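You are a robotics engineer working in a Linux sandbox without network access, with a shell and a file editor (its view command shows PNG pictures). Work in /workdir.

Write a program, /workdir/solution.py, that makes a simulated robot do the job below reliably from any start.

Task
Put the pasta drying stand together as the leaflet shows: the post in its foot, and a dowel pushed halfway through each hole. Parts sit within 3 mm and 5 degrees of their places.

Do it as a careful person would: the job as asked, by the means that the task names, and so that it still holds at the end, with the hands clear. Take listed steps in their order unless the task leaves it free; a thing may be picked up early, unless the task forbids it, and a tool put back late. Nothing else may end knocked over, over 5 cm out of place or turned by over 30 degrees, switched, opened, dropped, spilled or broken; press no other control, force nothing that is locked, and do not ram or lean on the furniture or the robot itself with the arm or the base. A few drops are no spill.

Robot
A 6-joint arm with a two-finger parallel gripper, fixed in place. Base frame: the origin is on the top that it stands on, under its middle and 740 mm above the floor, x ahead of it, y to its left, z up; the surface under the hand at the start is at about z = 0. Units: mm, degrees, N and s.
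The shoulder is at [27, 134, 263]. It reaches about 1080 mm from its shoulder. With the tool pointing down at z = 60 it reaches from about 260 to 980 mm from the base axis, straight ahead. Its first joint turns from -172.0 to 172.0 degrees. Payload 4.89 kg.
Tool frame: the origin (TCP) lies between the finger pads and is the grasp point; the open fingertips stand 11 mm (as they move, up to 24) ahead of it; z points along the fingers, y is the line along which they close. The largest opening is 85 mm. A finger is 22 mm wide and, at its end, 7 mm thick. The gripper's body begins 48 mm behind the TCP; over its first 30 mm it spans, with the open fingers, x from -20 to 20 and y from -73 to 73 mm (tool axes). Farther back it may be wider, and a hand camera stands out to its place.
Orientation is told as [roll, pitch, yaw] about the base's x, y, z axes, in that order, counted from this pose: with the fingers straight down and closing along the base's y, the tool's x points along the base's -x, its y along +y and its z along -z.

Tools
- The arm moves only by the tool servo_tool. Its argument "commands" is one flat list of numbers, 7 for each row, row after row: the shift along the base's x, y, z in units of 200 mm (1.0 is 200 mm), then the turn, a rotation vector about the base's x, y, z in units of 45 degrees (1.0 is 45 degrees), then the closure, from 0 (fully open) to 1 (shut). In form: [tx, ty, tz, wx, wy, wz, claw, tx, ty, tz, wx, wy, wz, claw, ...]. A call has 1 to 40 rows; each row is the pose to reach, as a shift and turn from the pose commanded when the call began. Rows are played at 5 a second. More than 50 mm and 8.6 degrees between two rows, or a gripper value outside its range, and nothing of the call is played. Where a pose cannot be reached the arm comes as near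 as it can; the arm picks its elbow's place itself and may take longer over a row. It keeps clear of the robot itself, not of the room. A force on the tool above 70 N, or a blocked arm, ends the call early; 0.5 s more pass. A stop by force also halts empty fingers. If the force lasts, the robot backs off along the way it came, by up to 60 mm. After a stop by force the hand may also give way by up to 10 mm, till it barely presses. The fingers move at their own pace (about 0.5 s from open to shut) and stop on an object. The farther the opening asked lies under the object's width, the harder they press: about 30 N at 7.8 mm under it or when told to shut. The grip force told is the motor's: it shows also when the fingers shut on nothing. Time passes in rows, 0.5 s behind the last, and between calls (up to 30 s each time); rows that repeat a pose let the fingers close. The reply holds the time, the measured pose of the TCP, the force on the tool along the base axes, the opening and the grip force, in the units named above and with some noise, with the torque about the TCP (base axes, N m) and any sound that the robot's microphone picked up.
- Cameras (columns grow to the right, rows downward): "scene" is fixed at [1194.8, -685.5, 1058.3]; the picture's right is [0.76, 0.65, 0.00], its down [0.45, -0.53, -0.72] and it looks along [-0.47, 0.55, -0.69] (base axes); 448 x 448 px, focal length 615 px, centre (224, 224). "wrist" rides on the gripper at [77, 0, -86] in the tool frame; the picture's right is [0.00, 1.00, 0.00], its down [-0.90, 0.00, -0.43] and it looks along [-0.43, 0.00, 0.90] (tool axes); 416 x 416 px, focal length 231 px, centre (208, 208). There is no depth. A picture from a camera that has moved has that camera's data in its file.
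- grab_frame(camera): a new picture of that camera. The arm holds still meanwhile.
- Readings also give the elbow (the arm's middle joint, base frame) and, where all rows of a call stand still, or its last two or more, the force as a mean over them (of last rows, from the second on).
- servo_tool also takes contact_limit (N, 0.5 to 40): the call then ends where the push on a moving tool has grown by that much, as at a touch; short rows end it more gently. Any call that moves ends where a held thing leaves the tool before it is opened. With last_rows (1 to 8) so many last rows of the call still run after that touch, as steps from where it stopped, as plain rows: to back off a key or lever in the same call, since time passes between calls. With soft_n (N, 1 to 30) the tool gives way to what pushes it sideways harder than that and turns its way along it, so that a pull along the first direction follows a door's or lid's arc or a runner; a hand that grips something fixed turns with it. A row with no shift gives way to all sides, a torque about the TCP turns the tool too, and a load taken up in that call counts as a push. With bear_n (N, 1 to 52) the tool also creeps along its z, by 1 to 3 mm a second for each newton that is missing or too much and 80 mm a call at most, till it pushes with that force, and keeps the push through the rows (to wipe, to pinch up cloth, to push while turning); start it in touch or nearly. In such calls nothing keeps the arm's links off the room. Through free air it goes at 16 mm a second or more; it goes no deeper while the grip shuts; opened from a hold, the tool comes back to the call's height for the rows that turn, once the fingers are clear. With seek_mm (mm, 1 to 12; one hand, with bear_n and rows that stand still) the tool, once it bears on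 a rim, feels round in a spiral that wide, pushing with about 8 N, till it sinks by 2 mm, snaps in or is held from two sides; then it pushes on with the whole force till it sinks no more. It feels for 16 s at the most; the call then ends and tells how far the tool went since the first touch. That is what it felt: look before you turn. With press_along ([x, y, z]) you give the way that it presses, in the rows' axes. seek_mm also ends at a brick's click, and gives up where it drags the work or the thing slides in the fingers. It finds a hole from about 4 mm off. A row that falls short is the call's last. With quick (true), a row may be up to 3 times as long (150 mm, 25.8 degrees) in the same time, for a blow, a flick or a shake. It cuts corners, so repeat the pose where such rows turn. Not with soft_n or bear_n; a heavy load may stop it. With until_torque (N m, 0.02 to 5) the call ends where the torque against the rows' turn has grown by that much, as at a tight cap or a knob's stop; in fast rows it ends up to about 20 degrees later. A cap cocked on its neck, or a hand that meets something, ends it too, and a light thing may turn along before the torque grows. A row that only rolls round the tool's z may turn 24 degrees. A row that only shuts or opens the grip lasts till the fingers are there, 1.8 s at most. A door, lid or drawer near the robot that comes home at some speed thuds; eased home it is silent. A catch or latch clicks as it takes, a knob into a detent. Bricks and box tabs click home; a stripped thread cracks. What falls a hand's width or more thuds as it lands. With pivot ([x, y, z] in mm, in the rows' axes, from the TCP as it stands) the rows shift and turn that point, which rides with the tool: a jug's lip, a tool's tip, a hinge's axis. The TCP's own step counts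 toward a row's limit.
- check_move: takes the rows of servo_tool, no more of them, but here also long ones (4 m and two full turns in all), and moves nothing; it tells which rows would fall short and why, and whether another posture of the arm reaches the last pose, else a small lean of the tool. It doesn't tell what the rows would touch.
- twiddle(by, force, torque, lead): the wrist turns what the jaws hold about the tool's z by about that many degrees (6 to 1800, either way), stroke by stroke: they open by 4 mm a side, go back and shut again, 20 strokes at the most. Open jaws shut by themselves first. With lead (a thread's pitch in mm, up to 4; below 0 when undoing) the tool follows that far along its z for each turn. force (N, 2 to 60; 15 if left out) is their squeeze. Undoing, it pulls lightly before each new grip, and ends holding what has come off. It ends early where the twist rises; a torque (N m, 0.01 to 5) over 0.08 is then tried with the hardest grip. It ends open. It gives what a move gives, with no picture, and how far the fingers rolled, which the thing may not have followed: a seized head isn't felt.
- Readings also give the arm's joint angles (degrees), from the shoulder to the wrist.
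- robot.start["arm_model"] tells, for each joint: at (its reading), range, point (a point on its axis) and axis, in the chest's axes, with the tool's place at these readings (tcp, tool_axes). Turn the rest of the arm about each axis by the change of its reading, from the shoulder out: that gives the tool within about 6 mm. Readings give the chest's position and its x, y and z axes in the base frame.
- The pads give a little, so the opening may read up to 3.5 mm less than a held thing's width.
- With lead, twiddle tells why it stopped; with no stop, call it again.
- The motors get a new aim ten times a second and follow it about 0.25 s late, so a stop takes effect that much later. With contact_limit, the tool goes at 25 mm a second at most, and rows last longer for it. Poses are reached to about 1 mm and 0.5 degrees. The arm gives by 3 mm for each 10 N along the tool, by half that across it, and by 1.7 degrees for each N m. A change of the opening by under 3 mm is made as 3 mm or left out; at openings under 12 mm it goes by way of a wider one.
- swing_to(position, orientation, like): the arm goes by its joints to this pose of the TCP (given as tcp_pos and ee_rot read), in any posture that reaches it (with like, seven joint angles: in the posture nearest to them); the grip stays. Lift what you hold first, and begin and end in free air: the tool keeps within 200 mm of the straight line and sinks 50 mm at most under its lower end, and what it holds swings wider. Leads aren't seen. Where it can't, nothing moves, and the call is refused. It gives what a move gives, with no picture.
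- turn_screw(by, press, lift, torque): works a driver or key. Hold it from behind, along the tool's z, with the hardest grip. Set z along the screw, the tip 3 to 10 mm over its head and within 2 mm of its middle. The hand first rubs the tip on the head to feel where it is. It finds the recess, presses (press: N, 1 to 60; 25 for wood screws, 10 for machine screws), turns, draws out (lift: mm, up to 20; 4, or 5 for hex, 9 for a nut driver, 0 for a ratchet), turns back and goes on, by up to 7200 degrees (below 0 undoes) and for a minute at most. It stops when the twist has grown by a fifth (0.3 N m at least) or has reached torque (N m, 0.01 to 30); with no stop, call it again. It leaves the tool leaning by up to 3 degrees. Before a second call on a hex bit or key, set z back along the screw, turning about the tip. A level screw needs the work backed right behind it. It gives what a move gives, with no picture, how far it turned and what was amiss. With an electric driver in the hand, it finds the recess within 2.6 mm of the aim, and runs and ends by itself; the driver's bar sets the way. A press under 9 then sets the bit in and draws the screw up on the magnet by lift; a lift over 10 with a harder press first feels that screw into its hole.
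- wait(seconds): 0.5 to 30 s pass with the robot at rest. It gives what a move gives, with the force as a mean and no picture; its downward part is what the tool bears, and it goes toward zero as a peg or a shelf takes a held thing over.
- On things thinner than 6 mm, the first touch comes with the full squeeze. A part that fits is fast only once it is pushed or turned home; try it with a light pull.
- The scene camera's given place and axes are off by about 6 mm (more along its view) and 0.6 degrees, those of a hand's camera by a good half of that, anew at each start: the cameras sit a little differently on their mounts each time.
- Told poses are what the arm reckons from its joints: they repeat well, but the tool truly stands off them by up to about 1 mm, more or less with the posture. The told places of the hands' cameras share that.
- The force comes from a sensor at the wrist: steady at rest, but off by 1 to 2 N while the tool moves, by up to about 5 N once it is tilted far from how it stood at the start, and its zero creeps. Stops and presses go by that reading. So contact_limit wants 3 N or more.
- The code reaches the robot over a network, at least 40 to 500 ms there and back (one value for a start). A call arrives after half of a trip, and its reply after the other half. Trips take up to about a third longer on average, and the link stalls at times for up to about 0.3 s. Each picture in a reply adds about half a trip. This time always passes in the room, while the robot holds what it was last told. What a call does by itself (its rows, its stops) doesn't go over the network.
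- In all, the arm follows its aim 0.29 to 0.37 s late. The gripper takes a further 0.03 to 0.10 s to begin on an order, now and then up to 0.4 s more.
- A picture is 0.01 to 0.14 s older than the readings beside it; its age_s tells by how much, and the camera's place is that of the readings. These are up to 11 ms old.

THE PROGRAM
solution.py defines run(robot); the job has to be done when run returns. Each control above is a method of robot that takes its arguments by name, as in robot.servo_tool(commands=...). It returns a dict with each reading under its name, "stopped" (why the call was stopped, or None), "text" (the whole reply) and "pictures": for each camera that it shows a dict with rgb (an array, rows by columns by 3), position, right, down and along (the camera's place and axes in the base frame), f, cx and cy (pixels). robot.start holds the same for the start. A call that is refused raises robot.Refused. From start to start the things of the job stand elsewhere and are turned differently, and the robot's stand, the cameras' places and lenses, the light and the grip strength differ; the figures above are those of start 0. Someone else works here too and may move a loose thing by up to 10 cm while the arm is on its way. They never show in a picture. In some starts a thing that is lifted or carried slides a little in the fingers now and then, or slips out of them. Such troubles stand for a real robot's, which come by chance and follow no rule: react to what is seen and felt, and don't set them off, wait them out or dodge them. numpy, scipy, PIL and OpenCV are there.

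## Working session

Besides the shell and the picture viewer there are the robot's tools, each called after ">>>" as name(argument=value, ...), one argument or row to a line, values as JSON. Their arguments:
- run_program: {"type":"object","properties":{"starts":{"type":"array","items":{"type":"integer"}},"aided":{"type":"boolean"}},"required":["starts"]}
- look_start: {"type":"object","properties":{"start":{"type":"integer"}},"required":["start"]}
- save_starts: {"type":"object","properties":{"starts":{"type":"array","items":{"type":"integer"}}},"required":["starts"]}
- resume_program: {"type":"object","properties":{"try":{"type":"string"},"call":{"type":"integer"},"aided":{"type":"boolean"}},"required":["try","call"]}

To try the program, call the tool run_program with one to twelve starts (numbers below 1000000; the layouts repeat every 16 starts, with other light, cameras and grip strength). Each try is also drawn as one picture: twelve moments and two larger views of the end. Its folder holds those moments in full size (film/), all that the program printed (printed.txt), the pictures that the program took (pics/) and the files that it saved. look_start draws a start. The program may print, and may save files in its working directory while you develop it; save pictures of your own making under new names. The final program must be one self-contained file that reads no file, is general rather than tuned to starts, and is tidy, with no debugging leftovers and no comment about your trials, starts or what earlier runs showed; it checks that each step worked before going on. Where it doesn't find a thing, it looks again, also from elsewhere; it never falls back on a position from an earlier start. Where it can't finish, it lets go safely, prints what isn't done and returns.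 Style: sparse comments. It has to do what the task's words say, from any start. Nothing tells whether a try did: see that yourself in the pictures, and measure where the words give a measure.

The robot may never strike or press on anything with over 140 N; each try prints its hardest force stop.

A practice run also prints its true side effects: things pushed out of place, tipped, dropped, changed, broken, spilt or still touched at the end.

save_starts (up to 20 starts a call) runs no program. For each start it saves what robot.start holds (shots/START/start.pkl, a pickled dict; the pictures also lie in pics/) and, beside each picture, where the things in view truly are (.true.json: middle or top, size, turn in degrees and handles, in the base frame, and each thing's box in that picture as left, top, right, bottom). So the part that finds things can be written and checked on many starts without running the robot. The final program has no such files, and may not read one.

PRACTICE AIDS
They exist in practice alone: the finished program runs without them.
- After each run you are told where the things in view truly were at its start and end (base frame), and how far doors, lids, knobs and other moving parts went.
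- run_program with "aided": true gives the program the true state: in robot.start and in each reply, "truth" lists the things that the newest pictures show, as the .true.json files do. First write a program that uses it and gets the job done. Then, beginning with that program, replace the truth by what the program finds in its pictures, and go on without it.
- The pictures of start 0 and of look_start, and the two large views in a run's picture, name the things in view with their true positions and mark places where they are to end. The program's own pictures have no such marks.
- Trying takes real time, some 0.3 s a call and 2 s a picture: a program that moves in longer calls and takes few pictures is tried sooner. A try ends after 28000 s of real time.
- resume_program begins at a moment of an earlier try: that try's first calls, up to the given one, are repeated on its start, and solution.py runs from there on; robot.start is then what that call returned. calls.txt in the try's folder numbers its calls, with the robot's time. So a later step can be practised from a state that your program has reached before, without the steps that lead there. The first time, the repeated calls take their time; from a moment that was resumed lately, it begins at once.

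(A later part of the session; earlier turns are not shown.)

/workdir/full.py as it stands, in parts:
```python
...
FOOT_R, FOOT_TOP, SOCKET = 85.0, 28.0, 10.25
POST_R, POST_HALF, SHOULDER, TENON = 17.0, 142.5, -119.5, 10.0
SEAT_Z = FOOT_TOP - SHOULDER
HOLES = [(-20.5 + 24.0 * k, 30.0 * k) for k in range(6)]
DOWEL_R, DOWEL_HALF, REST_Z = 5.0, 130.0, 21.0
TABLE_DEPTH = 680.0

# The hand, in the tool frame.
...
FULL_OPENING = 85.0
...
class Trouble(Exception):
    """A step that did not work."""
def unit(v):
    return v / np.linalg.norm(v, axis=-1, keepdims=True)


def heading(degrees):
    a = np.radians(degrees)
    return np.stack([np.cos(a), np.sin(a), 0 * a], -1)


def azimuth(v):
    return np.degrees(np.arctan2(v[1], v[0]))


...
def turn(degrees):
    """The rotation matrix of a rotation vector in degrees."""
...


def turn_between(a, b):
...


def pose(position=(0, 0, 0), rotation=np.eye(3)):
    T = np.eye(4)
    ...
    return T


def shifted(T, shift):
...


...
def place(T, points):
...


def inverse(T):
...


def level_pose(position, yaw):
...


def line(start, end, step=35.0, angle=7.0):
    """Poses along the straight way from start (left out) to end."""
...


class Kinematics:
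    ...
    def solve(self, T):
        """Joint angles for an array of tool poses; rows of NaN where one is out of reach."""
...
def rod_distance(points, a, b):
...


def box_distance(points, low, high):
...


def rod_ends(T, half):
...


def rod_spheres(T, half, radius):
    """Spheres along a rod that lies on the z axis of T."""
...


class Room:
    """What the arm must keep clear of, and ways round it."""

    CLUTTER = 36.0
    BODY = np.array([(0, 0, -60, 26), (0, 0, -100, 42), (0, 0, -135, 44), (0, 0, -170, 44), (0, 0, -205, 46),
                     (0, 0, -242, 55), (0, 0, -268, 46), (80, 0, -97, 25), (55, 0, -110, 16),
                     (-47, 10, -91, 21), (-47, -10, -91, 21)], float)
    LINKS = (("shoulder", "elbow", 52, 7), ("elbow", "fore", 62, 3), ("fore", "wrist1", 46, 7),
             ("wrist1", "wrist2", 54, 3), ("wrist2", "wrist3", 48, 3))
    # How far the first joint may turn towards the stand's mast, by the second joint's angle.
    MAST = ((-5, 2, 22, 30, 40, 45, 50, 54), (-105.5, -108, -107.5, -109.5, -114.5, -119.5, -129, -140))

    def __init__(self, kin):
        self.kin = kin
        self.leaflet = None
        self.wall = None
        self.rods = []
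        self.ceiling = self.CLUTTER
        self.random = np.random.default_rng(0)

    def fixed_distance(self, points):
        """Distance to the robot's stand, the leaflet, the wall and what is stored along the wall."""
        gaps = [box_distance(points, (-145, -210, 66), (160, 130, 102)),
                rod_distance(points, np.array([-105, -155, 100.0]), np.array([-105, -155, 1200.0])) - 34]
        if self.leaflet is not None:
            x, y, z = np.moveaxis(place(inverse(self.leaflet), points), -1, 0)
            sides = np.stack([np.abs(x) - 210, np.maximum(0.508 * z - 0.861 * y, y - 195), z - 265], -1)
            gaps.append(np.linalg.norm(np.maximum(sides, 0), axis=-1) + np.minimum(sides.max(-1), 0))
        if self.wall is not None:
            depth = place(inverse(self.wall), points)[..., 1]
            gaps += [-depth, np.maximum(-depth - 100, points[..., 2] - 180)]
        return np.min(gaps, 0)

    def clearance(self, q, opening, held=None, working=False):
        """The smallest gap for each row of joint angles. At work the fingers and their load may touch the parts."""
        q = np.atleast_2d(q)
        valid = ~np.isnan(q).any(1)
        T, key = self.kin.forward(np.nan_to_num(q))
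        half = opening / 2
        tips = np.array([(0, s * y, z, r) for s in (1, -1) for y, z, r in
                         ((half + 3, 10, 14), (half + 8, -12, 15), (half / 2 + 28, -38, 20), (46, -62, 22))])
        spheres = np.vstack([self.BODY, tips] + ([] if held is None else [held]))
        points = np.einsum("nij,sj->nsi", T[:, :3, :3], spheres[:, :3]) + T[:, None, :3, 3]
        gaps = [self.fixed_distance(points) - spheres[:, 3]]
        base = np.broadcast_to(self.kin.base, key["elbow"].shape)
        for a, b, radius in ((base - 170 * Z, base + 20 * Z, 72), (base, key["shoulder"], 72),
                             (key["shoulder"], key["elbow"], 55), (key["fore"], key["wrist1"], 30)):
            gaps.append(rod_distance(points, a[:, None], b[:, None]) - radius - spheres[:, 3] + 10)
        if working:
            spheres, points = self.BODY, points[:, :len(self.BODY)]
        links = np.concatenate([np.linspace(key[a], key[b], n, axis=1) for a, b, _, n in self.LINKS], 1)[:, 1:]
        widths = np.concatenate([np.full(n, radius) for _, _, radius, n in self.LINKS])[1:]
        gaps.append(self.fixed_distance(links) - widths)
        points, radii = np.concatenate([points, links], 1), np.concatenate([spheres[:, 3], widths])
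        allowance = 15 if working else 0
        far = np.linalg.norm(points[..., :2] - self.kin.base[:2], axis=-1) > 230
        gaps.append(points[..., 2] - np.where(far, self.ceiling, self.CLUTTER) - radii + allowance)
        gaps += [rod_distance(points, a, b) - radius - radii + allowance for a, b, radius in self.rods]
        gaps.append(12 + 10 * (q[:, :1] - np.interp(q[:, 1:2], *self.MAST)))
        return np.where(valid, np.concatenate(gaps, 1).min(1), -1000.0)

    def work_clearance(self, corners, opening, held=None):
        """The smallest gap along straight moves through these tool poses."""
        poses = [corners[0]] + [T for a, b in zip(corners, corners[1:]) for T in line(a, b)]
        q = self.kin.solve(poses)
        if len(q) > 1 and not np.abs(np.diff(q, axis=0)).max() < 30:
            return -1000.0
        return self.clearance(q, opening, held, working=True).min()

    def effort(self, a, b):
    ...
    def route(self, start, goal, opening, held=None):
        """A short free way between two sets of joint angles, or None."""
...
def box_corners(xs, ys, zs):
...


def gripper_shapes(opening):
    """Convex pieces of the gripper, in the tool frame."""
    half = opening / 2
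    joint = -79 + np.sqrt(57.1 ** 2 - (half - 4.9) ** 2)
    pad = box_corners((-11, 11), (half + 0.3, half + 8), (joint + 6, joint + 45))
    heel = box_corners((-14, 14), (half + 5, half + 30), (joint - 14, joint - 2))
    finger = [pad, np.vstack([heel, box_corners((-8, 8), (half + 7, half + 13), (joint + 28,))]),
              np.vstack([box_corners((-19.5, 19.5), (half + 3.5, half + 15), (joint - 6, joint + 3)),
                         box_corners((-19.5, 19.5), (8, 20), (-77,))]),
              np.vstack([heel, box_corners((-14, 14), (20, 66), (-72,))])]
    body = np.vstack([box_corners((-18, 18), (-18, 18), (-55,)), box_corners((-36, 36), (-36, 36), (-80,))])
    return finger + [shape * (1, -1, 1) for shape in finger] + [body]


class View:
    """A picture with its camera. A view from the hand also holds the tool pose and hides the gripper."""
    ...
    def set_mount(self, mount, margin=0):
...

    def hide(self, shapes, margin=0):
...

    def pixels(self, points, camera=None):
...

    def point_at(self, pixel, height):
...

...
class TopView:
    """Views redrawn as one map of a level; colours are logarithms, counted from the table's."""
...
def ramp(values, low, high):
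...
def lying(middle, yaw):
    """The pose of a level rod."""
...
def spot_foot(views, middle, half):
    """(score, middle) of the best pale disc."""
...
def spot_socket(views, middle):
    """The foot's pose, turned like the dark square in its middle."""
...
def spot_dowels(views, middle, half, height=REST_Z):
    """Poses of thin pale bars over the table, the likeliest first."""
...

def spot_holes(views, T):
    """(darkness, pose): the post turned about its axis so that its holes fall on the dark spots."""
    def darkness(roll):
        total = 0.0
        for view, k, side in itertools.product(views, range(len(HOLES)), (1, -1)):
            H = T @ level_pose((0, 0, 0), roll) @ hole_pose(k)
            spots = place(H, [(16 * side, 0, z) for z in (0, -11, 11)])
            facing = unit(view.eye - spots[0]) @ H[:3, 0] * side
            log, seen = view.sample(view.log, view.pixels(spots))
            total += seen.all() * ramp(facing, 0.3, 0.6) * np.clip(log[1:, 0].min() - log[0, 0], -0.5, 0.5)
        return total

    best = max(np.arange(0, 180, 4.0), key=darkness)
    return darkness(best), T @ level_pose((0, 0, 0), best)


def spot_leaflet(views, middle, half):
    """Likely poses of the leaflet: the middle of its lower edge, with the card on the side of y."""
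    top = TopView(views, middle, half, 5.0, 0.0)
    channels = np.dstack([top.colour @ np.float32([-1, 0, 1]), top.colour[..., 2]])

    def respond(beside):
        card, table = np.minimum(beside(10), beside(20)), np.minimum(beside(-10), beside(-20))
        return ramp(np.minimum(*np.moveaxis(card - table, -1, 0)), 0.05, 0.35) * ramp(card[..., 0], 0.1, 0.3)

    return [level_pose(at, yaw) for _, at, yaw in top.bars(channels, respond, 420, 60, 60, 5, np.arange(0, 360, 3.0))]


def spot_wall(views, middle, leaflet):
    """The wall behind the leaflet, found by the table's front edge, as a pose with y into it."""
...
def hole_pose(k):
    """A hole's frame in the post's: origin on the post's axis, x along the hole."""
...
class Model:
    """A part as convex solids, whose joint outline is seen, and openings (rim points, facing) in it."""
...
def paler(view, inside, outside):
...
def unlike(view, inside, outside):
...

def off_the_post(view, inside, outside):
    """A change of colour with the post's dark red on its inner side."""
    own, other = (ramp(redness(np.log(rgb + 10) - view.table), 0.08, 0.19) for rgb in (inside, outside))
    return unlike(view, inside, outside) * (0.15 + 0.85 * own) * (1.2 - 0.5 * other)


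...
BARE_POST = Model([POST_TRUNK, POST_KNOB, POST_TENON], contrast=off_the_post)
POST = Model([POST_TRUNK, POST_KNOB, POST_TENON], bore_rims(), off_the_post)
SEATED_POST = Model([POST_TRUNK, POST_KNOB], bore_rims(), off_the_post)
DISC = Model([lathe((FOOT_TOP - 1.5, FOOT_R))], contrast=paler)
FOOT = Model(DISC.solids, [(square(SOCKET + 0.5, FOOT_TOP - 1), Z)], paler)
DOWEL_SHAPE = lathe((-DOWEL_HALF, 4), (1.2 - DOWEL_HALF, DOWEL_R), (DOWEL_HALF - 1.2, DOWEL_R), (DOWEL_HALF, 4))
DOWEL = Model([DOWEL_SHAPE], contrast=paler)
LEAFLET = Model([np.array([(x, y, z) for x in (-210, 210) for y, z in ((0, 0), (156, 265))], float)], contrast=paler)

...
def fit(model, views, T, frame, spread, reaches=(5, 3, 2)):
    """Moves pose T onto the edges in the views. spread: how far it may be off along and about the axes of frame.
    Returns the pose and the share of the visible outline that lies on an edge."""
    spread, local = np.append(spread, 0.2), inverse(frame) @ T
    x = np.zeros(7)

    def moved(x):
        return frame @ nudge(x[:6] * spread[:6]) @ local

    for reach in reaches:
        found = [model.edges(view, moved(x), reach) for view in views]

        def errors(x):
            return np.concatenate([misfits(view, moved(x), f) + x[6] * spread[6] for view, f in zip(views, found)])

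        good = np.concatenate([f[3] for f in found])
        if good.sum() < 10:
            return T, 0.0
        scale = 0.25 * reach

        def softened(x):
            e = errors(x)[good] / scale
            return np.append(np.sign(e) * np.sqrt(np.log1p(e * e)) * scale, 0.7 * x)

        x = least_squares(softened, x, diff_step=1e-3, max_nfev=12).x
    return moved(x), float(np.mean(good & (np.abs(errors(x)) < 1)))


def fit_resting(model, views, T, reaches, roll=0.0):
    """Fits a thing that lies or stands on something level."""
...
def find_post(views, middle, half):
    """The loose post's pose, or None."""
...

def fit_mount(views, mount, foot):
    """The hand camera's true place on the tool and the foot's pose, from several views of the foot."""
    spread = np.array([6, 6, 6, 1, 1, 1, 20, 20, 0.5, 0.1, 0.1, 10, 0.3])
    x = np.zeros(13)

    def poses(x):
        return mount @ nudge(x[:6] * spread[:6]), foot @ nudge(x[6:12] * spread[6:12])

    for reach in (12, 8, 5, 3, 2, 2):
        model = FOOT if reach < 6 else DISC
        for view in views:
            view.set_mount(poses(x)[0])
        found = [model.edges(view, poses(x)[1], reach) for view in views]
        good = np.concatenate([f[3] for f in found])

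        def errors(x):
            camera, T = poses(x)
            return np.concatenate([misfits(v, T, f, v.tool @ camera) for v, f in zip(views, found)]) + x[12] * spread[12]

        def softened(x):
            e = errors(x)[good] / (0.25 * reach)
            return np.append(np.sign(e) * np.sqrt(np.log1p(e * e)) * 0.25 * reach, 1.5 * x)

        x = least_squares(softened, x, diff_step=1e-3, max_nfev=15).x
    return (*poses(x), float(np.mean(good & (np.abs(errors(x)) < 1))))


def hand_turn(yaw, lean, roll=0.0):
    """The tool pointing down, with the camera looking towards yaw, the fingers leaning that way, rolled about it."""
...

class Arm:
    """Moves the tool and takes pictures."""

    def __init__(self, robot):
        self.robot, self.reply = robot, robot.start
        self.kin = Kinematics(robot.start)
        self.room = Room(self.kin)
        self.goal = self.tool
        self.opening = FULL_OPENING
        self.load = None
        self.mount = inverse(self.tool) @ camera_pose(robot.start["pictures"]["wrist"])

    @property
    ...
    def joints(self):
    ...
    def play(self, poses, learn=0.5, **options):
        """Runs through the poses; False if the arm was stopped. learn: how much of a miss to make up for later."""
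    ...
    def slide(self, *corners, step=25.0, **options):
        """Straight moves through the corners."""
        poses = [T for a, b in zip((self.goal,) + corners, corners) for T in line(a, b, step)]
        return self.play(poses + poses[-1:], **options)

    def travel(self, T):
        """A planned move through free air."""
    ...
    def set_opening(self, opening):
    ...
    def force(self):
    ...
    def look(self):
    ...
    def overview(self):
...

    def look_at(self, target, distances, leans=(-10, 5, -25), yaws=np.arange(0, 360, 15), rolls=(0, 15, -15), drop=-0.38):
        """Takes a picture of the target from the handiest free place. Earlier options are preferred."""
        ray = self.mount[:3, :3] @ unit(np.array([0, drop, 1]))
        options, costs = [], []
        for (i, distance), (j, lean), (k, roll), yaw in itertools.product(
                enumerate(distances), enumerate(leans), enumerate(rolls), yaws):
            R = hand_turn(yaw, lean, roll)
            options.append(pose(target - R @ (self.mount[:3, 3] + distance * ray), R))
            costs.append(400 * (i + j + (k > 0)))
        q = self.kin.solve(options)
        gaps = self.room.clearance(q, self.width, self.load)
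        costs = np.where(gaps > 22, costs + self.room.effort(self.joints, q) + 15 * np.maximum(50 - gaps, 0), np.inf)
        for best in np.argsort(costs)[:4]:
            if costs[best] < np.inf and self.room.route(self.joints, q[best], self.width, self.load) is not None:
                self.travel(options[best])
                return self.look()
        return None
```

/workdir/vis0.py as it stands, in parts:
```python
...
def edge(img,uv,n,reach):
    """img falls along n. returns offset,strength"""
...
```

```bash
cd /workdir; python3 - <<'E'
def sub(path,*pairs):
    s=open(path).read()
    for a,b in pairs:
        assert s.count(a)==1,(path,a,s.count(a))
        s=s.replace(a,b)
    open(path,'w').write(s)
sub('src/p2_room.py',
('''    CLUTTER = 36.0
''','''    CLUTTER, TALL = 36.0, 290.0
'''),
('''        self.ceiling = self.CLUTTER
        self.random''','''        self.ceiling = self.TALL
        self.random'''),
('''        gaps.append(12 + 10 *''','''        if self.leaflet is not None:
            tip = base + 160 * unit(key["shoulder"] - base)
            gaps.append(12 + 3 * (rod_distance(place(self.leaflet, LEAFLET_TOP), base[:, None], tip[:, None]) - 62))
        gaps.append(12 + 10 *'''),
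('''    def work_clearance(self, corners, opening, held=None):
        """The smallest gap along straight moves through these tool poses."""
        poses = [corners[0]] + [T for a, b in zip(corners, corners[1:]) for T in line(a, b)]
        q = self.kin.solve(poses)
        if len(q) > 1 and not np.abs(np.diff(q, axis=0)).max() < 30:
            return -1000.0
        return self.clearance(q, opening, held, working=True).min()
''','''    def work_cost(self, corners, opening, held=None):
        """Grows as straight moves through these tool poses come near things; infinite where they cannot be made."""
        q = self.kin.solve([corners[0]] + [T for a, b in zip(corners, corners[1:]) for T in line(a, b)])
        if not np.abs(np.diff(q, axis=0)).max() < 30:
            return np.inf
        gap = self.clearance(q, opening, held, working=True).min()
        return max(0, 30 - gap) if gap > 12 else np.inf
'''))
sub('src/p0_head.py',
('''TABLE_DEPTH = 680.0
''','''LEAFLET_TOP = np.array([(-210.0, 156, 265), (210, 156, 265)])
TABLE_DEPTH = 680.0
'''))
sub('src/p3_view.py',
('''def gripper_shapes(opening):
    """Convex pieces of the gripper, in the tool frame."""
    half = opening / 2
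    joint = -79 + np.sqrt(57.1 ** 2 - (half - 4.9) ** 2)
''','''def fingertip(opening):
    """How far the fingertips stand ahead of the TCP."""
    return np.sqrt(57.1 ** 2 - (opening / 2 - 4.9) ** 2) - 34


def gripper_shapes(opening):
    """Convex pieces of the gripper, in the tool frame."""
    half, joint = opening / 2, fingertip(opening) - 45
'''))
sub('src/p4_find.py',
('''def spot_holes(views, T):
    """(darkness, pose): the post turned about its axis so that its holes fall on the dark spots."""''',
'''def spot_holes(views, T, filled=()):
    """(darkness, pose): the post turned about its axis so that its empty holes fall on the dark spots."""'''),
('''            total += seen.all() * ramp(facing, 0.3, 0.6) * np.clip(log[1:, 0].min() - log[0, 0], -0.5, 0.5)''',
'''            dark = np.clip(log[1:, 0].min() - log[0, 0], -0.5, 0.5) * (-1 if k in filled else 1)
            total += seen.all() * ramp(facing, 0.3, 0.6) * dark'''),
('''def spot_leaflet(''','''def spot_grey(view, middle, half):
    """Points on the grey holders and whatever else is not of wood."""
    top = TopView([view], middle, half, 3.0, 20.0)
    return top.points[top.seen & (cv2.medianBlur(top.colour @ np.float32([1, 0, -1]), 3) < -0.42)]


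def spot_leaflet('''))
sub('src/p5_fit.py',
('''def off_the_post(''','''def off_a_dowel(view, inside, outside):
    return np.maximum(paler(view, inside, outside), 0.6 * unlike(view, inside, outside))


def off_the_post('''),
('DOWEL = Model([DOWEL_SHAPE], contrast=paler)','DOWEL = Model([DOWEL_SHAPE], contrast=off_a_dowel)'),
('''LEAFLET = Model([np.array([(x, y, z) for x in (-210, 210) for y, z in ((0, 0), (156, 265))], float)], contrast=paler)''',
'''LEAFLET = Model([np.vstack([LEAFLET_TOP, LEAFLET_TOP * X])], contrast=paler)'''),
('''    Returns the pose and the share of the visible outline that lies on an edge."""''',
'''    Returns the pose and the share of the visible outline that lies on an edge, less if the part's ends do not."""'''),
('''    return moved(x), float(np.mean(good & (np.abs(errors(x)) < 1)))


def fit_resting''','''    T, hit = moved(x), good & (np.abs(errors(x)) < 1)
    ends = np.abs(np.concatenate([
        np.sum(unit(view.pixels(place(T, points + Z)) - view.pixels(place(T, points)) + 1e-9) * normals, 1)
        for view, (points, _, normals, _) in zip(views, found)])) > 0.7
    return T, float(min(hit.mean(), 0.2 + hit[ends].sum() / max(ends.sum(), 1)))


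def fit_resting'''),
('''def fit_mount(''','''def find_leaflet(views, middle):
    found = [fit(LEAFLET, views, T, T, (40, 15, 0.1, 0.1, 0.1, 4), (14, 7, 4, 2)) for T in spot_leaflet(views, middle, 800)]
    T, share = max(found, key=lambda pair: pair[1])
    return T if share > 0.55 else None


def settle_dowel(views, T, reaches):
    """Fits a loose dowel: on its rest or on the table if it can be, or else at any slant."""
    frame = level_pose(T[:3, 3], azimuth(T[:3, 2]))
    T, share = fit(DOWEL, views, T, frame, (8, 4, 4, 0.01, 0.1 if len(views) == 1 else 1, 2), reaches)
    for height in (REST_Z, DOWEL_R):
        if abs(T[2, 3] - height) < 4 and abs(T[2, 2]) < 0.035:
            return fit_resting(DOWEL, views, lying(np.append(T[:2, 3], height), azimuth(T[:3, 2])), (4, 2))
    return T, share


def find_dowels(view, middle, half):
    found = []
    for height in (REST_Z, DOWEL_R):
        for T in spot_dowels([view], middle, half, height):
            T, share = settle_dowel([view], T, (6, 4, 2))
            if share > 0.6 and T[2, 3] < 45 and all(np.linalg.norm((T - other)[:3, 3]) > 15 for other in found):
                found.append(T)
    return found


def fit_mount('''))
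s=open('src/p6_arm.py').read()
a=s.index('    def look_at(')
s=s[:a]+'''    def look_at(self, target, distances, yaws=np.arange(0, 360, 15), leans=(-10, 5, -25)):
        """Takes a picture of the target from the handiest free place, past the load. Earlier options are preferred."""
        rays = [self.mount[:3, :3] @ unit(np.array([side, -0.38, 1])) for side in ((0,) if self.load is None else (-0.4, 0.4))]
        options, costs = [], []
        for (i, distance), (j, lean), roll, yaw, ray in itertools.product(
                enumerate(distances), enumerate(leans), (0, 15, -15), yaws, rays):
            R = hand_turn(yaw, lean, roll)
            options.append(pose(target - R @ (self.mount[:3, 3] + distance * ray), R))
            costs.append(400 * (i + j + (roll != 0)))
        q = self.kin.solve(options)
        gaps = self.room.clearance(q, self.width, self.load)
        costs = np.where(gaps > 22, costs + self.room.effort(self.joints, q) + 15 * np.maximum(50 - gaps, 0), np.inf)
        for best in np.argsort(costs + self.whim(len(costs)) * 40)[:4]:
            if costs[best] < np.inf and self.room.route(self.joints, q[best], self.width, self.load) is not None:
                self.travel(options[best])
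                return self.look()
        raise Trouble("no free place to look from")

    def whim(self, count=None):
        """Random extra costs, so that a step which failed is not done the same way again."""
        return self.room.random.uniform(0, 12 * self.failures, count)
'''
s=s.replace('''        self.load = None
''','''        self.load = None
        self.failures = 0
''',1)
s=s.replace('''        return self.play(poses + poses[-1:], **options)''','''        return self.play(poses + poses[-1:] * 2, **options)''')
s=s.replace('''class Arm:''','''def grip_pose(point, R, ahead, width):
    """The tool with the point between its pads, drawn back if need be to keep the fingertips off the table."""
    tips = box_corners((-11, 11), (-width / 2 - 12, width / 2 + 12), (fingertip(width) - ahead,))
    ahead += max(0, 1.5 - point[2] - np.min(tips @ R[2])) / max(-R[2, 2], 0.1)
    return pose(point - ahead * R[:, 2], R) if ahead < fingertip(width) else None


def drawn_back(T, distance):
    return shifted(T, -distance * T[:3, 2])


def cheapest(options):
    """The option of the lowest finite cost among (cost, option) pairs, or None."""
    cost, option = min(options, key=lambda pair: pair[0], default=(np.inf, None))
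    return option if cost < np.inf else None


class Arm:''')
open('src/p6_arm.py','w').write(s)
E
cat > src/p7_job.py <<'E'


def rod_frame(T, flip):
    """A frame with x along a rod, or against it, and z as nearly upward as can be."""
    x = T[:3, 2] * (-1 if flip else 1)
    y = unit(np.cross(Z if abs(x[2]) < 0.9 else X, x))
    return np.column_stack([x, y, np.cross(x, y)])


def dowel_in(hole, depth, pitch=0.0, roll=0.0, yaw=0.0):
    """A dowel on the x axis of a hole's frame, its tip this far past the post's axis and dipping by pitch."""
    line_frame = hole @ pose(rotation=turn(yaw * Z) @ turn(pitch * Y) @ turn(roll * X))
    return line_frame @ lying((depth - DOWEL_HALF) * X, 0)


def dowel_hold(lean, tip, ahead=15.0):
    """A dowel's pose in the tool frame, with its tip this far from the fingers."""
    R = hand_turn(0, lean)
    return inverse(pose(-ahead * R[:, 2], R)) @ lying((tip - DOWEL_HALF) * X, 0)


class Job:
    # Ways to hold a dowel: the tool's lean, the length ahead of the fingers, how near they can come to the post's axis.
    GRIPS = ((25, 178, 48), (20, 145, 55), (12, 105, 70))
    SHOULDER_SWEEP = 232.0
    PIVOT_Z, PLAY = 15.0, 2.0

    def __init__(self, robot):
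        self.arm = Arm(robot)
        self.room = self.arm.room
        self.foot = self.post = self.way_back = None
        self.seated = False
        self.loose = []
        self.filled = {}

    def persist(self, name, step, *args, tries=5):
        for self.arm.failures in range(tries):
            try:
                step(*args)
                self.arm.failures = 0
                return True
            except Trouble as trouble:
                print("%s: %s" % (name, trouble))
                self.let_go()
        self.arm.failures = 0
        return False

    def note_obstacles(self):
        upright = self.post is not None and self.post[2, 2] > 0.9
        self.room.rods = [(*rod_ends(self.post, POST_HALF - 15), POST_R)] if upright else []
        self.room.rods += [(*rod_ends(self.post @ dowel_in(hole_pose(k), DOWEL_HALF + offset), DOWEL_HALF), DOWEL_R)
                           for k, offset in self.filled.items()]

    # Finding things

    def rise(self, middle):
        arm = self.arm
        up = max(0.0, 380 - arm.goal[2, 3]) * Z
        for inward in (0, 0.3, 0.6):
            T = shifted(arm.goal, up + inward * up[2] * unit((middle - arm.goal[:3, 3]) * (1, 1, 0)))
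            if self.room.clearance(arm.kin.solve(T), arm.width)[0] > 12:
                break
        arm.slide(T, step=40)

    def look_down(self, q1, radius, yaw):
        """A picture from high up, with the first joint as near to q1 as is free."""
        arm = self.arm
        for q1 in np.linspace(max(q1, -103), max(arm.joints[0], -103), 12):
            position = arm.kin.base * (1, 1, 0) + radius * heading(q1) + arm.kin.side_wrist * heading(q1 + 90) + 480 * Z
            T = pose(position, hand_turn(q1 + yaw, -10))
            if self.room.clearance(arm.kin.solve(T), arm.width)[0] > 50:
                arm.travel(T)
                break
        view = arm.look()
        view.set_mount(arm.mount, 14)
        return view

    def look_round(self, middle):
        arm = self.arm
        way = (middle - arm.kin.base)[:2]
        q1 = azimuth(way) - np.degrees(np.arcsin(min(1, arm.kin.side_wrist / np.linalg.norm(way))))
        arm.set_opening(FULL_OPENING)
        return [self.look_down(q1 + arm.room.random.uniform(-5, 5) * arm.failures, radius, yaw + arm.whim() / 3)
                for radius, yaw in ((520, 135), (720, 45), (720, -45), (520, -135))]

    def survey(self):
        """Finds the parts and what stands in the way, and learns how the hand's camera sits."""
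        arm, room = self.arm, self.room
        scene = arm.overview()
        middle = scene.point_at(scene.centre, 0)
        score, foot = spot_foot([scene], middle, 700)
        middle = foot if score > 0.5 else middle
        self.rise(middle)
        views = [self.look_down(arm.joints[0], 520, 160)]
        room.leaflet = find_leaflet(views, arm.kin.base)
        views += self.look_round(middle)
        score, middle = spot_foot(views, middle, 600)
        if score < 0.6:
            raise Trouble("the foot was not found")
        mount, self.foot, _ = fit_mount(views, arm.mount, spot_socket(views, middle))
        for view in views:
            view.set_mount(mount, 14)
        room.leaflet = find_leaflet(views, middle)
        self.post = find_post(views, middle, 800)
        if room.leaflet is None or self.post is None:
            raise Trouble("the leaflet or the post was not found")
        room.wall, room.ceiling = spot_wall(views, middle, room.leaflet), room.CLUTTER
        self.note_obstacles()
        self.make_room()
        self.calibrate()
        for view in views:
            view.set_mount(arm.mount, 4)
        self.loose = spot_dowels(views, middle, 800)

    def make_room(self):
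        """Eases the leaflet back where its corner stands in the way of the arm's shoulder."""
        arm, room = self.arm, self.room
        for _ in range(3):
            radii = np.linalg.norm((place(room.leaflet, LEAFLET_TOP) - arm.kin.base)[:, :2], axis=1)
            if radii.min() > self.SHOULDER_SWEEP - 5:
                return
            back, options = room.leaflet[:3, 1], []
            for along, lean, roll in itertools.product((150, 125, 100), (15, 25), np.arange(-45, 46, 9)):
                R = hand_turn(azimuth(back), lean, roll)
                point = place(room.leaflet, (along * (-1, 1)[np.argmin(radii)], 65, 110))
                touch = pose(point - fingertip(0) * R[:, 2], R)
                way = [shifted(touch, 40 * Z - 40 * back), shifted(touch, -35 * back)]
                options.append((room.work_cost(way, 0) + (150 - along) / 5 + abs(roll) / 9, way + [touch]))
            way = cheapest(options)
            if way is None:
                raise Trouble("the leaflet is in the way of the arm")
            arm.set_opening(0)
            arm.travel(way[0])
            arm.slide(way[1])
            arm.slide(shifted(way[2], min(55, self.SHOULDER_SWEEP - radii.min() - 4) * back), step=5, contact_limit=15)
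            arm.slide(way[0])
            arm.set_opening(FULL_OPENING)
            leaflet = find_leaflet([self.look_down(arm.joints[0], 560, yaw) for yaw in (120, 160)], arm.kin.base)
            if leaflet is None:
                raise Trouble("the leaflet was not found again")
            room.leaflet = leaflet
        raise Trouble("the leaflet stays in the way of the arm")

    def calibrate(self):
        arm = self.arm
        middle, views = self.foot[:3, 3] * (1, 1, 0), []
        out = azimuth(middle - arm.kin.base)
        for yaw, lean, distance in ((-110, -10, 330), (-60, 15, 230), (-10, -30, 260), (40, -10, 200), (90, 12, 280),
                                    (130, -10, 230)):
            try:
                views.append(arm.look_at(middle + FOOT_TOP * Z, distance + np.array([0, 60, 130]),
                                         out + yaw + np.array([-15, 0, 15]), (lean, -10)))
            except Trouble:
                continue
        if len(views) < 4:
            raise Trouble("too few views of the foot")
        mount, foot, share = fit_mount(views, arm.mount, spot_socket(views, spot_foot(views, middle, 250)[1]))
        if share < 0.85:
            raise Trouble("the views of the foot disagree")
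        arm.mount, self.foot = mount, foot

    def locate_foot(self, view):
        """Follows the foot in a view; True if it has moved."""
        model = DISC if self.seated else FOOT
        foot, share = fit_resting(model, [view], self.foot, (5, 3, 2))
        if share < 0.6:
            middle = spot_foot([view], self.foot[:3, 3], 280)[1]
            middle = fit_resting(DISC, [view], level_pose(middle, 0), (6, 3))[0][:3, 3]
            foot, share = fit_resting(model, [view], spot_socket([view], middle), (4, 2, 2), roll=5)
            if share < 0.5:
                raise Trouble("the foot was not found")
        moved = np.linalg.norm((foot - self.foot)[:2, 3])
        if moved > 1.5:
            self.foot = foot
        return moved > 5

    # Taking and letting go

    def take(self, grasp, lift, width):
        arm = self.arm
        arm.slide(drawn_back(grasp, 35))
        if not arm.slide(grasp, step=5, contact_limit=6):
            raise Trouble("the fingers met something")
        opening = arm.opening
        arm.set_opening(0)
        if abs(arm.width - width + 1) > 3:
            raise Trouble("the fingers closed on nothing, or on something else")
        self.way_back = ([grasp] + lift, opening)
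        if not arm.slide(*lift, step=12):
            raise Trouble("it did not come up")

    def release(self, opening, distance=60):
        arm = self.arm
        arm.set_opening(opening)
        arm.load = self.way_back = None
        ways = [drawn_back(arm.goal, distance), shifted(arm.goal, distance * Z), drawn_back(arm.goal, distance / 3)]
        free = [T for T in ways if self.room.work_cost([arm.goal, T], opening) < np.inf]
        arm.slide((free + ways[-1:])[0], step=15)

    def let_go(self):
        """Lays down what is held where it came from, and gets the fingers clear."""
        arm = self.arm
        if self.way_back is not None and arm.width > 5:
            way, opening = self.way_back
            try:
                arm.travel(way[-1])
            except Trouble:
                way = [shifted(arm.goal, -arm.goal[2, 3] * Z)]
            arm.slide(*way[::-1], step=5, contact_limit=4)
            self.release(opening)
        elif arm.opening < FULL_OPENING:
            self.release(max(arm.opening, arm.width + 14))

    # The post

    def locate_post(self):
        for _ in range(3):
            if self.post is not None:
                self.note_obstacles()
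                middle = self.post[:3, 3]
                self.arm.set_opening(FULL_OPENING)
                if self.post[2, 2] > 0.9:
                    view = self.arm.look_at(middle + 20 * Z, (290, 350, 430), leans=(25, 15, 35, 0))
                else:
                    view = self.arm.look_at(middle, (270, 330, 420), leans=(-10, -25, 5))
                self.post = find_post([view], middle, 300)
                if self.post is not None:
                    self.note_obstacles()
                    return view
            self.post = find_post(self.look_round(self.foot[:3, 3]), self.foot[:3, 3], 800)
        raise Trouble("the post was not found")

    def seat_for(self, held):
        """The cheapest tool pose that has the held post in the socket, and its cost."""
        options = []
        for yaw in (0, 90, 180, 270):
            T = level_pose(np.append(self.foot[:2, 3], SEAT_Z), azimuth(self.foot[:3, 0]) + yaw) @ inverse(held)
            way = [shifted(T, 75 * Z), T, drawn_back(T, 60)]
            effort = self.room.effort(self.arm.joints, np.nan_to_num(self.arm.kin.solve(T)[0]))
            options.append((self.room.work_cost(way, 50) + effort / 200, T))
        return min(options, key=lambda pair: pair[0])

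    def plan_post_grasp(self, view):
        arm, post = self.arm, self.post
        standing = post[2, 2] > 0.9
        things = [spot_grey(view, post[:3, 3], 220), self.foot[:3, 3] + FOOT_R * heading(np.arange(0, 360, 3.0))]
        things = np.vstack(things + [np.linspace(*rod_ends(T, DOWEL_HALF), 60) for T in self.loose]) * (1, 1, 0)
        things = things[rod_distance(things, *(rod_ends(post, POST_HALF) * (1, 1, 0) + [0 * Z, Z])) > POST_R + 2]
        things = np.vstack([things + z * Z for z in (8, 18, 28)])
        self.room.rods, options = [], []
        for along, (yaw, lean), roll in itertools.product(
                (40, 20, 0, 60, -25, 85), ((0, -45), (0, -35), (0, -25), (180, 25), (0, -12), (180, 12)),
                np.arange(0, 360, 20) if standing else (0, 7, -7, 14, -14)):
            R = rod_frame(post, False) @ hand_turn(yaw, lean, roll)
            grasp = grip_pose(place(post, along * Z), R, 8, 2 * POST_R)
            if grasp is not None:
                local = place(inverse(grasp), things)
                gap = min(box_distance(local, (-11, -31, -60), (11, 31, 22)).min(),
                          box_distance(local, (-15, -53, -90), (15, 53, -22)).min())
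                cost = abs(along - 30) / 8 + (45 - abs(lean)) / 2 + yaw / 30 + 6 * max(0, 6 - gap) + arm.whim()
                options.append((cost + (0 if standing else abs(roll) / 2), grasp))
        best = (np.inf, None)
        for cost, grasp in sorted(options, key=lambda pair: pair[0]):
            if cost < best[0]:
                cost += self.room.work_cost([drawn_back(grasp, 80), grasp, shifted(grasp, 60 * Z)], 46)
            if cost < best[0]:
                best = min(best, (cost + self.seat_for(inverse(grasp) @ post)[0], grasp), key=lambda pair: pair[0])
        self.note_obstacles()
        if best[0] == np.inf:
            raise Trouble("no way to take the post")
        return best[1]

    def take_post(self):
        """Returns the post's pose in the tool frame."""
        arm = self.arm
        view = self.locate_post()
        held = inverse(self.plan_post_grasp(view)) @ self.post
        arm.set_opening(46 if self.post[2, 2] < 0.9 else 60)
        arm.travel(drawn_back(self.post @ inverse(held), 80))
        near = arm.look()
        post, share = fit_resting(POST, [near], self.post, (6, 3, 2), roll=3)
        if share < 0.45 or np.linalg.norm((post - self.post)[:3, 3]) > 8:
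            raise Trouble("the post is not where it was")
        self.post = fit(POST, [view, near], post, post, (1, 1, 1, 0.3, 0.3, 3), (3, 2))[0]
        grasp = self.post @ inverse(held)
        self.room.rods = []
        self.take(grasp, [shifted(grasp, 60 * Z)], 2 * POST_R)
        arm.load = rod_spheres(held, POST_HALF, POST_R)
        return held

    def look_at_held_post(self, view, held):
        T = view.tool @ held
        frame = pose(view.tool[:3, 3], T[:3, :3])
        T, share = fit(POST, [view], T, frame, (2, 2, 4, 2, 2, 4), (14, 7, 4, 2))
        if share < 0.45:
            raise Trouble("the post has shifted in the fingers")
        view.hide([place(T, shape) for shape in POST.solids], 3)
        return inverse(view.tool) @ T

    def lower_post(self, seat):
        """Lowers the tenon into the socket; True if the post's shoulder came to rest on the foot."""
        arm = self.arm
        arm.slide(shifted(seat, 32 * Z))
        arm.slide(shifted(seat, 28 * Z))
        touched = not arm.slide(shifted(seat, -3.5 * Z), step=2.5, contact_limit=5)
        touched = touched or arm.force()[2] > 3
        return touched and abs(arm.tool[2, 3] - seat[2, 3]) < 3

    def seat_post(self):
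        arm = self.arm
        held = self.take_post()
        for miss in range(6):
            if miss % 2 == 0:
                view = arm.look_at(self.foot[:3, 3] + FOOT_TOP * Z, (300, 360, 440), leans=(-25, -10, 5))
                held = self.look_at_held_post(view, held)
                self.locate_foot(view)
            cost, seat = self.seat_for(held)
            if cost == np.inf:
                raise Trouble("no way to bring the post to the foot")
            target = seat @ held
            arm.travel(shifted(seat, 60 * Z))
            held = self.look_at_held_post(arm.look(), held)
            if self.lower_post(target @ inverse(held)):
                break
            arm.slide(shifted(seat, 60 * Z))
        else:
            raise Trouble("the tenon did not go into the socket")
        self.release(52)
        self.post, self.seated = target, True
        self.note_obstacles()
        try:
            self.check_stand((0, 3))
        except Trouble:
            self.seated = False
            raise

    def check_stand(self, holes):
        """Looks across these holes, and measures the foot, the post and every dowel in sight."""
        arm, views = self.arm, []
        arm.set_opening(FULL_OPENING if arm.load is None else 0)
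        for k in holes:
            hole = self.post @ hole_pose(k)
            yaws = azimuth(hole[:3, 0]) + np.add.outer([90, 270], [0, -15, 15, -30, 30]).ravel()
            views.append(arm.look_at(hole[:3, 3] * (1, 1, 0.5) + 70 * Z, (340, 400, 470), yaws, (5, -10, 20)))
            moved = self.locate_foot(views[-1])
            self.post = level_pose(np.append(self.foot[:2, 3], SEAT_Z), azimuth(self.post[:3, 0]))
            if moved:
                self.post = spot_holes(views[-1:], self.post, self.filled)[1]
            self.note_obstacles()
        pivot = level_pose(np.append(self.foot[:2, 3], self.PIVOT_Z), 0)
        post, share = fit(SEATED_POST, views, self.post, pivot, (0.3, 0.3, 0.3, 0.5, 0.5, 1), (7, 4, 2))
        if share < 0.4 or abs(post[2, 3] - SEAT_Z) > 3:
            raise Trouble("the post is not seated in the foot")
        self.post = post
        self.note_obstacles()
        return views

    def tilt(self):
        return np.degrees(np.arccos(min(1.0, self.post[2, 2])))

    def straighten_post(self):
        """Stands the post upright by its knob if it has stuck at a slant in the socket."""
        arm = self.arm
        upright = level_pose(np.append(self.foot[:2, 3], SEAT_Z), azimuth(self.post[:3, 0]))
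        knobs = [place(T, 132 * Z) for T in (self.post, upright)]
        ways = [[grip_pose(point, hand_turn(yaw, 0), 13, 25) for point in (knobs[0] + 50 * Z, *knobs)] for yaw in range(0, 360, 30)]
        self.room.rods = []
        way = cheapest((self.room.work_cost(way, 45) + self.room.effort(arm.joints, np.nan_to_num(arm.kin.solve(way[0])[0])) / 100, way)
                       for way in ways)
        self.note_obstacles()
        if way is None:
            raise Trouble("no way to the post's knob")
        arm.set_opening(45)
        arm.travel(way[0])
        if not arm.slide(way[1], step=5, contact_limit=5):
            raise Trouble("the fingers met the post")
        arm.set_opening(0)
        arm.slide(way[2], step=2)
        arm.slide(shifted(way[2], -3 * Z), step=1, contact_limit=4)
        self.release(45)

    # The dowels

    def hole_frame(self, k, side):
        hole = self.post @ hole_pose(k)
        return level_pose(hole[:3, 3], azimuth(hole[:3, 0]) + side)

    def plan_insertion(self, k, held, depths):
        """(side, roll) from which a dowel held like this can be moved between these depths, or None."""
        load, options = rod_spheres(held, DOWEL_HALF, DOWEL_R), []
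        for side, roll in itertools.product((0, 180), (0, 12, -12, 24, -24)):
            way = [dowel_in(self.hole_frame(k, side), depth, 2, roll) @ inverse(held) for depth in depths]
            options.append((self.room.work_cost(way, 10, load) + abs(roll) / 2 + self.arm.whim(), (side, roll)))
        return cheapest(options)

    def plan_pick(self, dowels, lean, tip):
        """(dowel, its pose in the tool frame, the way up) for the handiest of these dowels, or None."""
        arm, options = self.arm, []
        for dowel, flip, roll in itertools.product(dowels, (False, True), (0, 8, -8, 16, -16)):
            R = rod_frame(dowel, flip)
            point = dowel[:3, 3] + (DOWEL_HALF - tip) * R[:, 0]
            grasp = grip_pose(point, R @ hand_turn(0, lean, roll), 15, 2 * DOWEL_R)
            if grasp is None:
                continue
            held = dowel_hold(lean, tip, (point - grasp[:3, 3]) @ grasp[:3, 2])
            out = R[:, 0] * np.sign(R[:, 0] @ (point - arm.kin.base)) * (1, 1, 0)
            cost = self.room.work_cost([drawn_back(grasp, 55), grasp], 30) + abs(roll) + arm.whim()
            if cost < np.inf:
                cost += self.room.effort(arm.joints, arm.kin.solve(grasp)[0]) / 150
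                for draw in (0, 50, 100):
                    lift = [shifted(grasp, draw * a * out + b * Z) for a, b in ((0, 22), (1, 24), (1, 75))]
                    extra = self.room.work_cost(lift, 10, rod_spheres(held, DOWEL_HALF, DOWEL_R))
                    options.append((cost + extra + draw / 20, (grasp @ held, held, lift)))
        return cheapest(options)

    def plan_dowel(self, k, dowels):
        for lean, tip, nearest in self.GRIPS:
            pick = self.plan_pick(dowels, lean, tip)
            entry = pick and self.plan_insertion(k, pick[1], (-60, tip - nearest))
            if entry:
                return (*pick, entry, tip - nearest)
        return None

    def locate_dowel(self, k):
        """A close view of a loose dowel that can be brought to hole k, and the plan for it."""
        arm, searched = self.arm, 0
        arm.set_opening(FULL_OPENING)
        while searched < 3:
            plan = self.plan_dowel(k, self.loose)
            if plan is None:
                views, searched = self.look_round(self.foot[:3, 3]), searched + 1
                self.loose = [T for z in (REST_Z, DOWEL_R) for T in spot_dowels(views, self.foot[:3, 3], 850, z)]
                continue
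            middle = plan[0][:3, 3]
            view = arm.look_at(middle, (320, 390, 470))
            seen = find_dowels(view, middle, 280)
            self.loose = [T for T in self.loose if np.linalg.norm(T[:3, 3] - middle) > (125 if seen else 15)]
            plan = self.plan_dowel(k, seen)
            if plan is not None:
                self.loose = [T for T in self.loose if all(np.linalg.norm((T - S)[:3, 3]) > 30 for S in seen)] + seen
                return view, plan
        raise Trouble("no loose dowel was found within reach")

    def push(self, k, hole, held, roll, depth, end):
        """Slides the held dowel through the hole in short steps, easing it where it binds.
        Returns the depth reached. The post leans with the push, so the dowel dips as much and overshoots by the play."""
        arm = self.arm
        sign = 1 if end > depth else -1
        height = hole[2, 3]
        stop = end + sign * (height - self.PIVOT_Z) * np.radians(self.PLAY)
        limit = min(1.5, 290 / height)

        def tool(depth, pitch=self.PLAY, yaw=0.0):
            return dowel_in(shifted(hole, 0.5 * Z), depth, sign * pitch, roll, yaw) @ inverse(held)

        arm.slide(tool(depth), step=12)
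        zero, easings = arm.force(), [(3.2, 0), (0.8, 0), (2, 1.8), (2, -1.8), (3.2, 1.8), (0.8, -1.8)]
        slant = (self.PLAY, 0.0)
        while depth != stop:
            step = 10 if depth < 30 else 16
            ahead = stop if abs(stop - depth) <= step + 2 else depth + sign * step
            free = arm.slide(tool(ahead, *slant), step=5 if depth < 30 else 8)
            if arm.width < 5:
                raise Trouble("the dowel slipped out of the fingers")
            if free and (zero - arm.force()) @ hole[:3, 0] * sign < limit:
                depth = ahead
            elif depth < -5 or not easings:
                arm.slide(tool(depth, *slant), step=5)
                return depth
            else:
                depth -= sign * 4
                arm.slide(tool(depth, *slant), step=4)
                slant = easings.pop(0)
        arm.slide(tool(end, 0, slant[1]), step=4)
        return end

    def aim(self, k, held, side, roll):
        """Holds the dowel before hole k and measures both in one picture. Returns the hole's frame and the hold."""
        arm = self.arm
        arm.travel(dowel_in(shifted(self.hole_frame(k, side), -6 * Z), -60, 2, roll) @ inverse(held))
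        view = arm.look()
        frame = pose(place(view.tool, 15 * Z), (view.tool @ held)[:3, :3])
        dowel, share = fit(DOWEL, [view], view.tool @ held, frame, (1, 0.5, 3, 0.3, 1.5, 0.01), (12, 6, 3, 2))
        if share < 0.5:
            raise Trouble("the dowel has shifted in the fingers")
        view.hide([place(dowel, DOWEL_SHAPE)], 2)
        pivot = pose(np.append(self.foot[:2, 3], self.PIVOT_Z), self.hole_frame(k, side)[:3, :3])
        post, share = fit(SEATED_POST, [view], self.post, pivot, (0.05, 1, 1, 0.5, 0.02, 0.05), (7, 4, 2))
        hole = level_pose((post @ hole_pose(k))[:3, 3], azimuth(pivot[:3, 0]))
        return hole if share > 0.45 else None, inverse(view.tool) @ dowel

    def insert_dowel(self, k):
        arm = self.arm
        view, (dowel, held, lift, (side, roll), reach) = self.locate_dowel(k)
        arm.set_opening(30)
        arm.travel(drawn_back(dowel @ inverse(held), 55))
        near = arm.look()
        seen, share = fit_resting(DOWEL, [near], dowel, (8, 4, 2))
        if share < 0.5 or np.linalg.norm((seen - dowel)[:3, 3]) > 8:
            raise Trouble("the dowel is not where it was")
        shift = (seen - dowel)[:3, 3]
        self.take(shifted(dowel @ inverse(held), shift), [shifted(T, shift) for T in lift], 2 * DOWEL_R)
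        arm.load = rod_spheres(held, DOWEL_HALF, DOWEL_R)
        end = min(DOWEL_HALF, reach - 8) if reach < DOWEL_HALF else DOWEL_HALF
        for dy, dz in ((0, 0), (0, -1), (0, 1.5), (1.2, 0), (-1.2, 0)):
            hole, held = self.aim(k, held, side, roll)
            if hole is None:
                self.check_stand([k])
                side, roll = self.plan_insertion(k, held, (-60, reach)) or (side, roll)
                continue
            hole = hole @ pose((0, dy, dz))
            depth = self.push(k, hole, held, roll, -24, end)
            if depth > 30:
                break
            arm.slide(*[dowel_in(hole, d, -1.5, roll) @ inverse(held) for d in (depth - 4, -25, -60)], step=6)
        else:
            raise Trouble("the dowel did not go into the hole")
        self.loose = [T for T in self.loose if np.linalg.norm((T - dowel)[:3, 3]) > 15]
        self.release(24)
        self.filled[k] = (depth - DOWEL_HALF) * (1 if side == 0 else -1)
        self.note_obstacles()

    def measure_dowel(self, k, views):
        """Finds how far the dowel in hole k is from its middle; True if it is there."""
        hole = self.post @ hole_pose(k)
        found = [fit(DOWEL, views, dowel_in(hole, DOWEL_HALF + self.filled[k] + guess), hole,
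                     (6, 0.1, 0.1, 0.01, 0.5, 1), (8, 4, 2)) for guess in (0, -14, 14)]
        dowel, share = max(found, key=lambda pair: pair[1])
        if share > 0.45:
            self.filled[k] = place(inverse(hole), dowel[:3, 3])[0]
        return dowel if share > 0.45 else None

    def centre_dowel(self, k):
        arm = self.arm
        for _ in range(4):
            dowel = self.measure_dowel(k, self.check_stand([k]))
            if dowel is None:
                raise Trouble("the dowel was not seen in its hole")
            if abs(self.filled[k]) < 1.2:
                return
            options = []
            for side, lean, roll, grip in itertools.product((0, 180), (12, 0, 22), (0, 12, -12, 24, -24), (95, 75, 115)):
                depth = DOWEL_HALF + self.filled[k] * (1 if side == 0 else -1)
                held = dowel_hold(lean, DOWEL_HALF + grip)
                way = [dowel_in(self.hole_frame(k, side), d, 0, roll) @ inverse(held) for d in (depth, DOWEL_HALF + 8)]
                if depth < DOWEL_HALF + 10:
                    cost = self.room.work_cost([drawn_back(way[0], 50)] + way, 26) + abs(roll) / 2 + abs(grip - 95) / 4
                    options.append((cost + 10 * (depth > DOWEL_HALF) + arm.whim(), (side, roll, held, depth, way[0])))
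            if cheapest(options) is None:
                raise Trouble("no way to the dowel")
            side, roll, held, depth, grasp = cheapest(options)
            arm.set_opening(26)
            arm.travel(drawn_back(grasp, 50))
            if not arm.slide(grasp, step=5, contact_limit=4):
                raise Trouble("the fingers met the dowel")
            arm.set_opening(0)
            depth = self.push(k, self.hole_frame(k, side), held, roll, depth, DOWEL_HALF)
            self.release(24)
            self.filled[k] = (depth - DOWEL_HALF) * (1 if side == 0 else -1)
            self.note_obstacles()
        raise Trouble("the dowel does not stay centred")

    def fill_hole(self, k):
        if k not in self.filled:
            self.insert_dowel(k)
        self.centre_dowel(k)

    def finish(self):
        for _ in range(3):
            views = self.check_stand((1, 4))
            off = [k for k in self.filled if self.measure_dowel(k, views) is None or abs(self.filled[k]) > 2]
            if not off and self.tilt() < 0.7:
                return
            for k in off:
                self.centre_dowel(k)
            if not off:
                self.straighten_post()
        raise Trouble("the stand does not stay true")

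    def do(self):
        """Returns what is not done."""
        if not self.persist("looking round", self.survey, tries=3):
            return ["everything"]
        if not self.persist("post", self.seat_post, tries=7):
            return ["the post", "all dowels"]
        undone = ["dowel %d" % (k + 1) for k in range(len(HOLES)) if not self.persist("dowel %d" % (k + 1), self.fill_hole, k)]
        if not self.persist("last check", self.finish, tries=3):
            undone.append("the last check")
        return undone


def run(robot):
    job = Job(robot)
    try:
        undone = job.do()
    except robot.Refused as refusal:
        undone = ["the rest of the job (%s)" % refusal]
    job.let_go()
    print("Not done: " + ", ".join(undone) if undone else "The stand is assembled.")
E
./build.sh
cat > dev.py <<'E'
import sys,time,pickle,functools,inspect; sys.path.insert(0,'/workdir')
import full as F
from full import *
import dbg
np.set_printoptions(precision=1,suppress=True,linewidth=220)
OUT=open('out.txt','w'); S=dict(n=0,depth=0,truth=None,t0=time.time(),log=[],fits=[])
def log(*a): print('  '*S['depth']+' '.join(str(x) for x in a),file=OUT,flush=True)
NAMES={id(getattr(F,n)):n for n in 'POST BARE_POST SEATED_POST DISC FOOT DOWEL LEAFLET'.split()}
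TN=dict(POST='drilled post',BARE_POST='drilled post',SEATED_POST='drilled post',DISC='round foot',FOOT='round foot',DOWEL='dowel',LEAFLET='leaflet')
def hook(robot):
    for name in ('servo_tool','grab_frame','wait'):
        def w(f=getattr(robot,name),name=name,**k):
            r=f(**k); S['n']+=1
            if name=='grab_frame':
                S['truth']=r.get('truth'); r['pictures'][k['camera']]['n']=S['n']; r['pictures'][k['camera']]['truth']=r.get('truth')
            elif r['stopped'] or 'out of reach' in r['text'] or 'sound' in r['text'] or 'hear' in r['text']: log('#%d'%S['n'],'STOP',r['stopped'],[l for l in r['text'].split('\n') if l.split(':')[0] not in('time_s','ee_rot','ft_torque','grasp_force','elbow','chest position','chest axes',"joints allow a turn about the tool's z of")])
            elif S.get('verbose') and name=='servo_tool': log('#%d'%S['n'],np.array(r['tcp_pos']),'F',np.array(r.get('mean force',r['ft_force'])),'w',r['grip_width'])
            return r
        setattr(robot,name,w)
    vi=View.__init__
    def init(self,picture,mount,tool=None,opening=None):
        vi(self,picture,mount,tool,opening); self.n=picture.get('n',0); self.truth=picture.get('truth'); S['log'].append((self.n,picture,mount,tool,opening))
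    View.__init__=init
    f0=F.fit
    def fit(model,views,T,frame,spread,reaches=(5,3,2)):
        R,s=f0(model,views,T,frame,spread,reaches); n=NAMES[id(model)]
        st=[f.function for f in inspect.stack(0)[1:4]]
        S['fits'].append((n,[v.n for v in views],T,frame,spread,reaches,R,s,st))
        if not any(x.startswith('find_') for x in st): log('fit',n,[v.n for v in views],'share %.2f'%s,'moved',(inverse(frame)@R@inverse(T)@frame)[:3,3],turn_between(T,R)@frame[:3,:3],cmp(n,R,views[-1].truth))
        return R,s
    F.fit=fit
    def cmp(n,R,truth):
        c=[t for t in truth or [] if t['name']==TN[n]]
        if not c or R is None: return ''
        p=place(R,{'LEAFLET':(0,96,133),'DISC':(0,0,14),'FOOT':(0,0,14)}.get(n,(0,0,0)))
        t=min(c,key=lambda t:np.linalg.norm(p-t['centre']))
        return 'ERR %s yaw %.1f/%.1f true %s tilt %.1f true %s'%(p-t['centre'],azimuth(R[:3,0]),azimuth(R[:3,2]),t['yaw'],np.degrees(np.arccos(np.clip(R[2,2],-1,1))),t['tilt'])
    for fn,n in (('find_post','POST'),('find_leaflet','LEAFLET'),('find_dowels','DOWEL')):
        def w(views,*a,f=getattr(F,fn),fn=fn,n=n):
            r=f(views,*a); vs=views if isinstance(views,list) else [views]
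            tr=[t for v in vs for t in v.truth or []]
            log(fn,[v.n for v in vs],'none' if r is None else ' | '.join(str(x[:3,3])+cmp(n,x,tr)[:24] for x in (r if isinstance(r,list) else [r]))); return r
        setattr(F,fn,w)
    for name,f in list(vars(Job).items()):
        if inspect.isfunction(f) and name not in('__init__','note_obstacles','hole_frame','seat_for','tilt','plan_pick','plan_insertion','persist','do','look_down'):
            def w(self,*a,f=f,name=name,**k):
                log('>',name,[x for x in a if isinstance(x,(int,float,tuple))],'#%d'%S['n'],'%.0fs'%(time.time()-S['t0'])); S['depth']+=1
                v=S.get('verbose'); S['verbose']=v or name in('push','lower_post','take','make_room','straighten_post')
                try:
                    r=f(self,*a,**k)
                    if name=='plan_dowel' and r: log('=',r[0][:3,3],r[3:],'draw',(r[2][1]-r[2][0])[:3,3])
                    if name=='plan_post_grasp': log('=',place(inverse(self.post),r[:3,3]),'z',r[:3,2]@self.post[:3,:3],'x',r[:3,0]@self.post[:3,:3],r[:3,2])
                    if name in('measure_dowel','push','lower_post','calibrate'): log('=',r if name in('push','lower_post') else {k:round(float(x),1) for k,x in self.filled.items()})
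                    return r
                except Trouble as e: log('!!',e); raise
                finally: S['depth']-=1; S['verbose']=v
            setattr(Job,name,w)
def run(robot):
    hook(robot)
    try: F.run(robot)
    finally:
        pickle.dump(dict(log=S['log'],fits=S['fits']),open('log.pkl','wb')); print('real time %.0f s, cpu %.0f s'%(time.time()-S['t0'],time.process_time()))
E
cat > solution.py <<'E'
import sys; sys.path.insert(0,'/workdir')
from dev import run
E
python3 -c "import full"
```

```text
(no output)
```

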